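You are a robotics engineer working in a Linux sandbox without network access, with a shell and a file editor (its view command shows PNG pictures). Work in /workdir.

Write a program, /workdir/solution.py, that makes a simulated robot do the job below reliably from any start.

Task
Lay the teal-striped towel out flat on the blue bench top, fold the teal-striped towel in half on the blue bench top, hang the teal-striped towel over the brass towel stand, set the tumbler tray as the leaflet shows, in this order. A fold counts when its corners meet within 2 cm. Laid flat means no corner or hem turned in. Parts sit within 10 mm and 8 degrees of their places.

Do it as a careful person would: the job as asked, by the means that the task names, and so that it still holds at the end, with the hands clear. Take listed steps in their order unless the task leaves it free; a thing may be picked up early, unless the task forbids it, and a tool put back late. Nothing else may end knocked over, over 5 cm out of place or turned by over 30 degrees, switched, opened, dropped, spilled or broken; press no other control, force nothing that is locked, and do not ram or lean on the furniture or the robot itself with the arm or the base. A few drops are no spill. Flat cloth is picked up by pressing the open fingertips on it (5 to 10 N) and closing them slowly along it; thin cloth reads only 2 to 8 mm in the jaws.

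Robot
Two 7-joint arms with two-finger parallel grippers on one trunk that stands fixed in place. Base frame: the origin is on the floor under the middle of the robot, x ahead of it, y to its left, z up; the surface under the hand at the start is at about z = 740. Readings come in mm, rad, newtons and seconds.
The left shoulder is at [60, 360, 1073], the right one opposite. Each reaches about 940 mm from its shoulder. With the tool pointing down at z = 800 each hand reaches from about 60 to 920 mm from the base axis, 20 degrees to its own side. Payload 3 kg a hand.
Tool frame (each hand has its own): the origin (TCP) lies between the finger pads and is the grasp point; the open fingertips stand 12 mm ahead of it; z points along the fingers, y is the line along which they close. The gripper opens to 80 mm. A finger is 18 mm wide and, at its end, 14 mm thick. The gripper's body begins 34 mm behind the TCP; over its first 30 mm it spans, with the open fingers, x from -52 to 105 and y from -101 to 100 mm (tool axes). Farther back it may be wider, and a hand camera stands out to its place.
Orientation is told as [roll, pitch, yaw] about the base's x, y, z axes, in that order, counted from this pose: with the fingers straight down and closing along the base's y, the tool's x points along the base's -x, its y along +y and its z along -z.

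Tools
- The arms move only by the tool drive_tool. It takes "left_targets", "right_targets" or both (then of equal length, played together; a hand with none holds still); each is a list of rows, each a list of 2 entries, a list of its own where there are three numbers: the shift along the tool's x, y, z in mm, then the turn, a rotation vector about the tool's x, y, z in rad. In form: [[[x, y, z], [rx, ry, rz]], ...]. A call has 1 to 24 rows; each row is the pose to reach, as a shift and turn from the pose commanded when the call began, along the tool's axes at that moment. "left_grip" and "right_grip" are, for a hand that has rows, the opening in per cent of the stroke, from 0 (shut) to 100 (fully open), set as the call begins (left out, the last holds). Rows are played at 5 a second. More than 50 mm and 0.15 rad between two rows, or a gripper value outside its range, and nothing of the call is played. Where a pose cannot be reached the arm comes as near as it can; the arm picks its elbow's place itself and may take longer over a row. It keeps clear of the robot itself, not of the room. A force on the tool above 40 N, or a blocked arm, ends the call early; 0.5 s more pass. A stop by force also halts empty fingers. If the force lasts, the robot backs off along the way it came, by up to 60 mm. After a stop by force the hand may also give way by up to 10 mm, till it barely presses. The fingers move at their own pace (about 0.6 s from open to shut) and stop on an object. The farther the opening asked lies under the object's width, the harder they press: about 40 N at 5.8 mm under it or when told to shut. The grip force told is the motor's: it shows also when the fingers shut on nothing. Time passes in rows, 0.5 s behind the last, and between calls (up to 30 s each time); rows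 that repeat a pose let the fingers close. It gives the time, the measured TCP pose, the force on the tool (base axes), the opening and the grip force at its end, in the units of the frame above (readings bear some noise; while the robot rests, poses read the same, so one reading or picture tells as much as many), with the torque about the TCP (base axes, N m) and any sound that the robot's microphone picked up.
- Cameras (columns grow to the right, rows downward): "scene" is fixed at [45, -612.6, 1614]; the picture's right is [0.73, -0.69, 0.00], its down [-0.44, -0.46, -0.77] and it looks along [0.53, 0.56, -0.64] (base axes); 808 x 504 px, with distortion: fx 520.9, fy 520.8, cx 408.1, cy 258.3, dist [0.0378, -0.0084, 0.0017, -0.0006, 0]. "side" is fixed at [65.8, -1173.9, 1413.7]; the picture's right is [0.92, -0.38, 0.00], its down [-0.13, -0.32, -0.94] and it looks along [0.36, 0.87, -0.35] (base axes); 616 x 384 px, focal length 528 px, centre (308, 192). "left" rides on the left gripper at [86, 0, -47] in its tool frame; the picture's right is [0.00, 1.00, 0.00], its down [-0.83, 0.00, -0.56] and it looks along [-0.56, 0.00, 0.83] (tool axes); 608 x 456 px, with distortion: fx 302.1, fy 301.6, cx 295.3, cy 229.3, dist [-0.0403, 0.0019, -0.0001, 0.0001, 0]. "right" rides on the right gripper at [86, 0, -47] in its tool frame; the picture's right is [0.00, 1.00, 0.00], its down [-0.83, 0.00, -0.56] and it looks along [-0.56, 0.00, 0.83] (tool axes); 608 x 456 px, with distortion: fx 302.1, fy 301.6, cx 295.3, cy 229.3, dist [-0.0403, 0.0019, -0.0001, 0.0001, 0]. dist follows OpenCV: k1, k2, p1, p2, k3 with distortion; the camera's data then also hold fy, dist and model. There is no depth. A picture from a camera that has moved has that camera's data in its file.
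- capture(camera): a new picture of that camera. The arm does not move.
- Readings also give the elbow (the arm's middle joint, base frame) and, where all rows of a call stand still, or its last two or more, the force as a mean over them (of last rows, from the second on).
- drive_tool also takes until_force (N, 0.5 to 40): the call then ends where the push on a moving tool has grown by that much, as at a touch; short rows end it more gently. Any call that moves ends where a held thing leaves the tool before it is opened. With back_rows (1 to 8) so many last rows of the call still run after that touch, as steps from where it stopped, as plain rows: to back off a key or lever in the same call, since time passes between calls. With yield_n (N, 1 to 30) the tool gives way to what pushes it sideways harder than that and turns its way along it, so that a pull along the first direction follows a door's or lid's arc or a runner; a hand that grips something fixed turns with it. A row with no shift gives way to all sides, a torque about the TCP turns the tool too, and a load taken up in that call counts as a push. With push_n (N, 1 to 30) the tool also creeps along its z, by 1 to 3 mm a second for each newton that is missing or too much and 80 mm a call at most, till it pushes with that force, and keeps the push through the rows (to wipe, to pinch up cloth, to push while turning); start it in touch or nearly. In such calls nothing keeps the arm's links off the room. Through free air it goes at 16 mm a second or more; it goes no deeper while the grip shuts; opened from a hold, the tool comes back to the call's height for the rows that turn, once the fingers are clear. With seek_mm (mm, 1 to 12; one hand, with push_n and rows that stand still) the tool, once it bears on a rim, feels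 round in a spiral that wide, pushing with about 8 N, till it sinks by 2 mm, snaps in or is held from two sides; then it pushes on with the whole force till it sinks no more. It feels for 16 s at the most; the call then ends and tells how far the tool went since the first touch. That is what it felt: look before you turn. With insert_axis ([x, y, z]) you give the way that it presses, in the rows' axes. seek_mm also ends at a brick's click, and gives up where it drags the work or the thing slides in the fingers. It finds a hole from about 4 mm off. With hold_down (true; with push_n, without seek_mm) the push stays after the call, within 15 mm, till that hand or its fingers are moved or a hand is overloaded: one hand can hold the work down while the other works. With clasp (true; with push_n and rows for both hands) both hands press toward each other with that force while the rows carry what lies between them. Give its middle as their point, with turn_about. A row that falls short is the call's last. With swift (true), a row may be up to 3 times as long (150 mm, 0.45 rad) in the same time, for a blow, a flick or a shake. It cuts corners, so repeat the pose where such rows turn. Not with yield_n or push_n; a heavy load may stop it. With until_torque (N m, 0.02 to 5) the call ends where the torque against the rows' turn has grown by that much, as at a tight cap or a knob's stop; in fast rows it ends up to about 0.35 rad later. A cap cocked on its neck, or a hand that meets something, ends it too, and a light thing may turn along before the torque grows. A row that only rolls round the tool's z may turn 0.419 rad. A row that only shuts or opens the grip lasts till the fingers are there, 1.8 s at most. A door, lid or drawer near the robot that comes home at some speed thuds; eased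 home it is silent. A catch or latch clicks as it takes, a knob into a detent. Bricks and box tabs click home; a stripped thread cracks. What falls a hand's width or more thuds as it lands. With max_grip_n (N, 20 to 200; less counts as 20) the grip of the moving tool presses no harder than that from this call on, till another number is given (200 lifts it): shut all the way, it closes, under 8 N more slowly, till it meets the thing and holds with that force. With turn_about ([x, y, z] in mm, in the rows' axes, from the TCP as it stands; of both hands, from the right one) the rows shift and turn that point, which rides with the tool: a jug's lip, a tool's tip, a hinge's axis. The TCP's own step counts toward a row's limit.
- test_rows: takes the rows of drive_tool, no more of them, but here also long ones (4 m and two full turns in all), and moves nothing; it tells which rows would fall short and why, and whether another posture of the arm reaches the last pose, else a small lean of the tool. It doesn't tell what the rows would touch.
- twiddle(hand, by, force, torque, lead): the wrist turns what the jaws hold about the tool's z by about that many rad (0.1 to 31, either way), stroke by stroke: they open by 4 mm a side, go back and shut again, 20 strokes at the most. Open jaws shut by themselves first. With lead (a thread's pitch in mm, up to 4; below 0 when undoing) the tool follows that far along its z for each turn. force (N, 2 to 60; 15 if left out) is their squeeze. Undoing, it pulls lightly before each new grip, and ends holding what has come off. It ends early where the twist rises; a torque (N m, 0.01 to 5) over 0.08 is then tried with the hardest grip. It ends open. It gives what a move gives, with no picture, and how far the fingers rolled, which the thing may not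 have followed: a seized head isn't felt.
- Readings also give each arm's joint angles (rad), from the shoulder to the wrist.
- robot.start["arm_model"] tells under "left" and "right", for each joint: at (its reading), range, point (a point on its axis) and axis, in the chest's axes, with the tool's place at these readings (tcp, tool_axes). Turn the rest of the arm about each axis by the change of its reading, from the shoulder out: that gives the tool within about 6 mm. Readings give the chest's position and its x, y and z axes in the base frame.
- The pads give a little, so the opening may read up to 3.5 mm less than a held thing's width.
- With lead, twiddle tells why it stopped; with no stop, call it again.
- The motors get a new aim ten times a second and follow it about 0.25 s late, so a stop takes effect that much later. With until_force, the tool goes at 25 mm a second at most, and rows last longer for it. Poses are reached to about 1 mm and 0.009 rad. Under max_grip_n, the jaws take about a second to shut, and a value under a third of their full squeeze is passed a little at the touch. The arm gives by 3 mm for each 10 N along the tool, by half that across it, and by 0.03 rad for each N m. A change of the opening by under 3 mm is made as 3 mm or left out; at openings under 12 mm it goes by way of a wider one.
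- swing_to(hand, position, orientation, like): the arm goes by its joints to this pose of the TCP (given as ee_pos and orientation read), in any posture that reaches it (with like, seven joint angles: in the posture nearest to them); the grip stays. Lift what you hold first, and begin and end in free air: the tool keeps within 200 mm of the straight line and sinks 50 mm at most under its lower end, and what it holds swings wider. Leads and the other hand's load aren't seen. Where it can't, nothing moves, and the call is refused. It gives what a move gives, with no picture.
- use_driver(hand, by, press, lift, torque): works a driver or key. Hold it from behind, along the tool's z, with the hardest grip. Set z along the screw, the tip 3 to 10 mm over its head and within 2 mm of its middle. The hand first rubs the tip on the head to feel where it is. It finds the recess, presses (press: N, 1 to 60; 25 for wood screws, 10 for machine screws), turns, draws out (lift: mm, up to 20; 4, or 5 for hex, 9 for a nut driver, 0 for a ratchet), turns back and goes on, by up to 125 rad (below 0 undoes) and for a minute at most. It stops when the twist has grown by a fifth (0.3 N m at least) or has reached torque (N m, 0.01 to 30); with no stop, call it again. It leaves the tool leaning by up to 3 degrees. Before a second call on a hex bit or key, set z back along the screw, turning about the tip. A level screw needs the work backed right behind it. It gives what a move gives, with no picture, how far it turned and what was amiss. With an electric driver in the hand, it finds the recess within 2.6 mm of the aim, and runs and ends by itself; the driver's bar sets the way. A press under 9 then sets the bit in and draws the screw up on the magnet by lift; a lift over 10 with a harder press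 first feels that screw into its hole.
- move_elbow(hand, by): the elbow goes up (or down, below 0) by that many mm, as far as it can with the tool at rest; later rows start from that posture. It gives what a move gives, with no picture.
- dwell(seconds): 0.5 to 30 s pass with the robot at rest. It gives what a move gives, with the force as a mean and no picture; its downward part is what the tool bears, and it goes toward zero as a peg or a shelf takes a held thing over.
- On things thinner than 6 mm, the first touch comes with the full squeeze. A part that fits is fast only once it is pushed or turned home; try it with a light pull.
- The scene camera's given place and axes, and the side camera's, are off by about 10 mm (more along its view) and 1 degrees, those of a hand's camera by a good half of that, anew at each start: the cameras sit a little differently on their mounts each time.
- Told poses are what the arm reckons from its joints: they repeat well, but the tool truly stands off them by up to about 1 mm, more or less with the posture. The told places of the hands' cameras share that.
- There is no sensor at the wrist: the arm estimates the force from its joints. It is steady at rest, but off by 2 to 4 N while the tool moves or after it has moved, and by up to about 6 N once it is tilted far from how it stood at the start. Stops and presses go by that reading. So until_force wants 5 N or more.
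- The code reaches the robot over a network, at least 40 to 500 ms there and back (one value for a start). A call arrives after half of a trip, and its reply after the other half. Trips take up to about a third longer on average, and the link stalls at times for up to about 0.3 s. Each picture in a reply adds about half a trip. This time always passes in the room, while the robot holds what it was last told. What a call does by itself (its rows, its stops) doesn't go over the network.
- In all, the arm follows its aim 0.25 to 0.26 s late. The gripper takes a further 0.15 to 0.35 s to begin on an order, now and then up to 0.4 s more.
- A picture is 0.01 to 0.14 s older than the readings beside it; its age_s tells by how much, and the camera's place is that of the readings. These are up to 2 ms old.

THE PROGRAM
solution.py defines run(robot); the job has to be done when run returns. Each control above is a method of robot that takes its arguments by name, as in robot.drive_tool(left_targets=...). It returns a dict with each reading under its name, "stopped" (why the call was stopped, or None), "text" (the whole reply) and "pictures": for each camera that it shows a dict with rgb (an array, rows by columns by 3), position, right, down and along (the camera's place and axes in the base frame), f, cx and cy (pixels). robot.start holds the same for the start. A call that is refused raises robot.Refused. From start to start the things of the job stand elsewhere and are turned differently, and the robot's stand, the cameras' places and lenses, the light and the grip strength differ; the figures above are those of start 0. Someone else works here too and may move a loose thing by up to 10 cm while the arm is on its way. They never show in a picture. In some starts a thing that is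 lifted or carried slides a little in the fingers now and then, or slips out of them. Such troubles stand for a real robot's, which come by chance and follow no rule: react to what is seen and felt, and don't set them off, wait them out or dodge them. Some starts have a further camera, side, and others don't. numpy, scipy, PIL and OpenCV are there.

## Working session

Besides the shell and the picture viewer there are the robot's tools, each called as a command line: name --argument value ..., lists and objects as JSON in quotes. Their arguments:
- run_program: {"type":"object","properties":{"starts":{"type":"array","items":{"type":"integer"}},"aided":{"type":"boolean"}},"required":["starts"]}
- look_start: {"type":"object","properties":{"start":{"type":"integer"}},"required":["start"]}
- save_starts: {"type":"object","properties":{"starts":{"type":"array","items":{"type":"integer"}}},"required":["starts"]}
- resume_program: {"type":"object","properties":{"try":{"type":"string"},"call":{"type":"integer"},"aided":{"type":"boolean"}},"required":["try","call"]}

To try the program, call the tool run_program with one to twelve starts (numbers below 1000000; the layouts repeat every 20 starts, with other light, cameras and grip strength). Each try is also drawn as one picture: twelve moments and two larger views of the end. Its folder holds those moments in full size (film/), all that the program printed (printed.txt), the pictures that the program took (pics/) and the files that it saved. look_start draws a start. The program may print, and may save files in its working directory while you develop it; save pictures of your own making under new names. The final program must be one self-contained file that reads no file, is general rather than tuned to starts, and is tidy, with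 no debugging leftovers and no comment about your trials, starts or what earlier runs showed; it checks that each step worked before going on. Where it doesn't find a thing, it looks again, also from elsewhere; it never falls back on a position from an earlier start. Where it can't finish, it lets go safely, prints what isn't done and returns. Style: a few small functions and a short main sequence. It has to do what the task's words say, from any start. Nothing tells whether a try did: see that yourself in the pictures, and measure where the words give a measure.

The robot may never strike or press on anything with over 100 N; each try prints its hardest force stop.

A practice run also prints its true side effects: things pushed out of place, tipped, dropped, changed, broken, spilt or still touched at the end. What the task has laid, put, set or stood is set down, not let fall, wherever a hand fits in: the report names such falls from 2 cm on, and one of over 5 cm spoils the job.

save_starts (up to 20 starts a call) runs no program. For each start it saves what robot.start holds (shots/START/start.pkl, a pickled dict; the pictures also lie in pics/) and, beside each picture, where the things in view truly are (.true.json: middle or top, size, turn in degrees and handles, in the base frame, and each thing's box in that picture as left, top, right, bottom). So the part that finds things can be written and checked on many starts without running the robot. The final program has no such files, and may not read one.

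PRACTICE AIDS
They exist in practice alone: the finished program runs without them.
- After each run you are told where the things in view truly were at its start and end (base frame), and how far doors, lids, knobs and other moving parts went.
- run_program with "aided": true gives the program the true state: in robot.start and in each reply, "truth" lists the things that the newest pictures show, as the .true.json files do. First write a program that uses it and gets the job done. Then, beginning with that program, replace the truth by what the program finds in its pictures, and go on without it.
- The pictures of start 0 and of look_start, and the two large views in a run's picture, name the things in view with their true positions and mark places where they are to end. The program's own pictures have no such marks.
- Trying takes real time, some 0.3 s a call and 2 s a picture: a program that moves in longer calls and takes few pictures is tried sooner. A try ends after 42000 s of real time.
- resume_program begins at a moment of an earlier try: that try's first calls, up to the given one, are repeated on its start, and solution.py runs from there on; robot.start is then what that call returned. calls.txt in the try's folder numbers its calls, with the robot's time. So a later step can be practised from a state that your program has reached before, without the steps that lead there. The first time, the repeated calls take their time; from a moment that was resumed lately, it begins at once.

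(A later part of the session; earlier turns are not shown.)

View /workdir/tmp/ov_all.png

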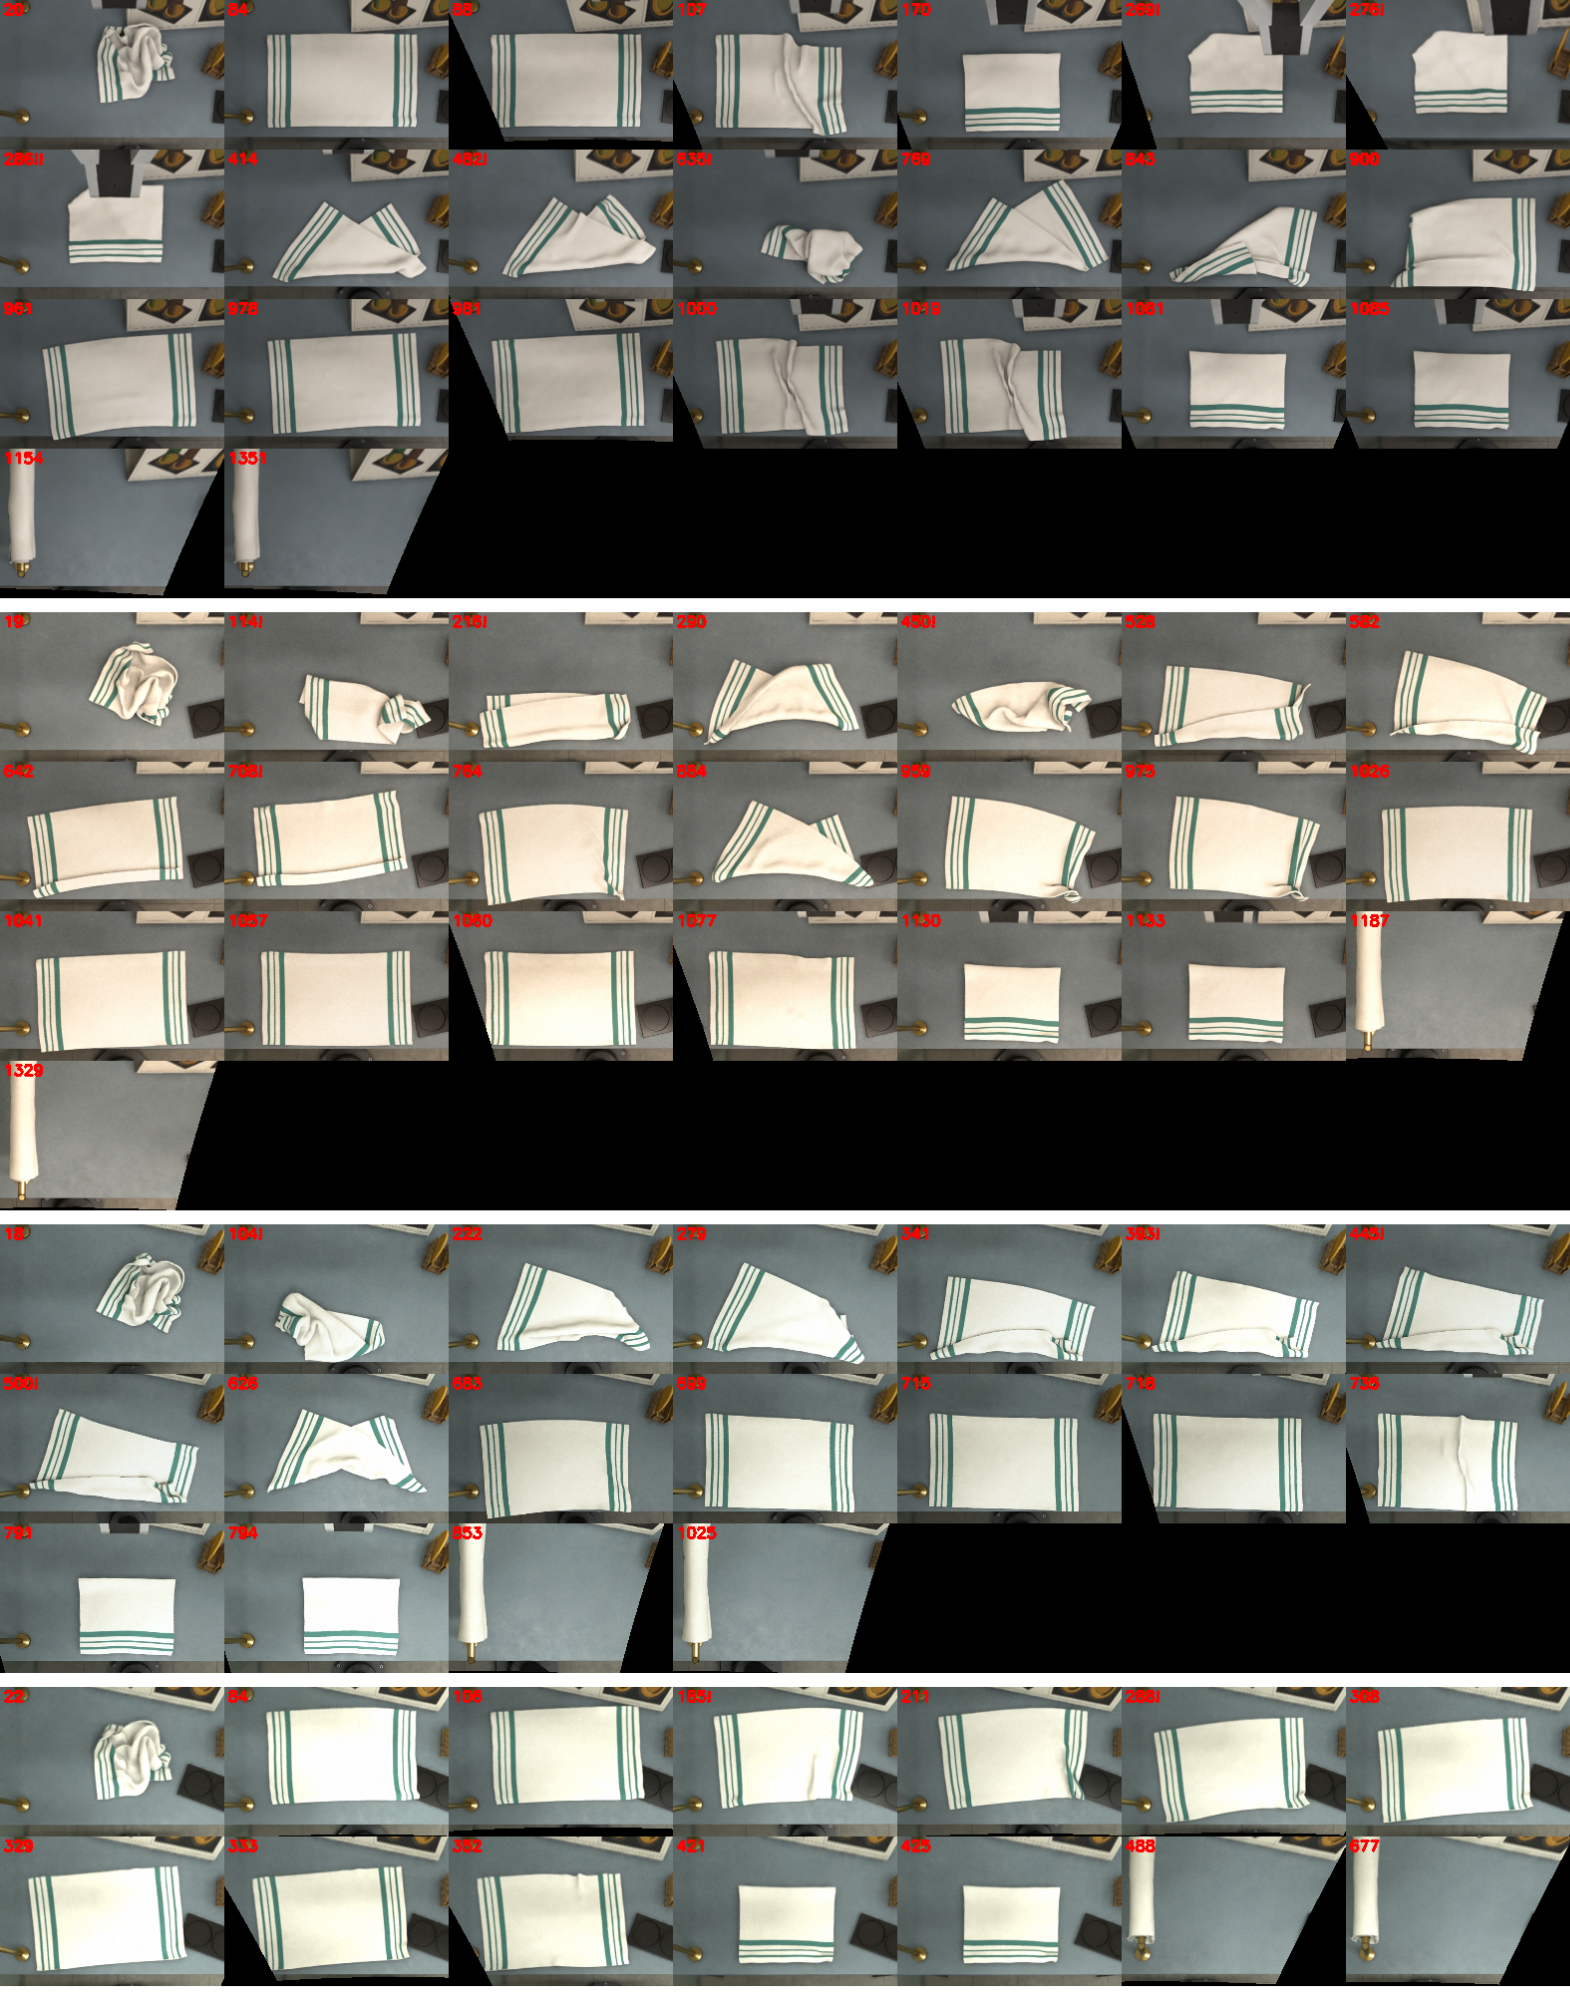

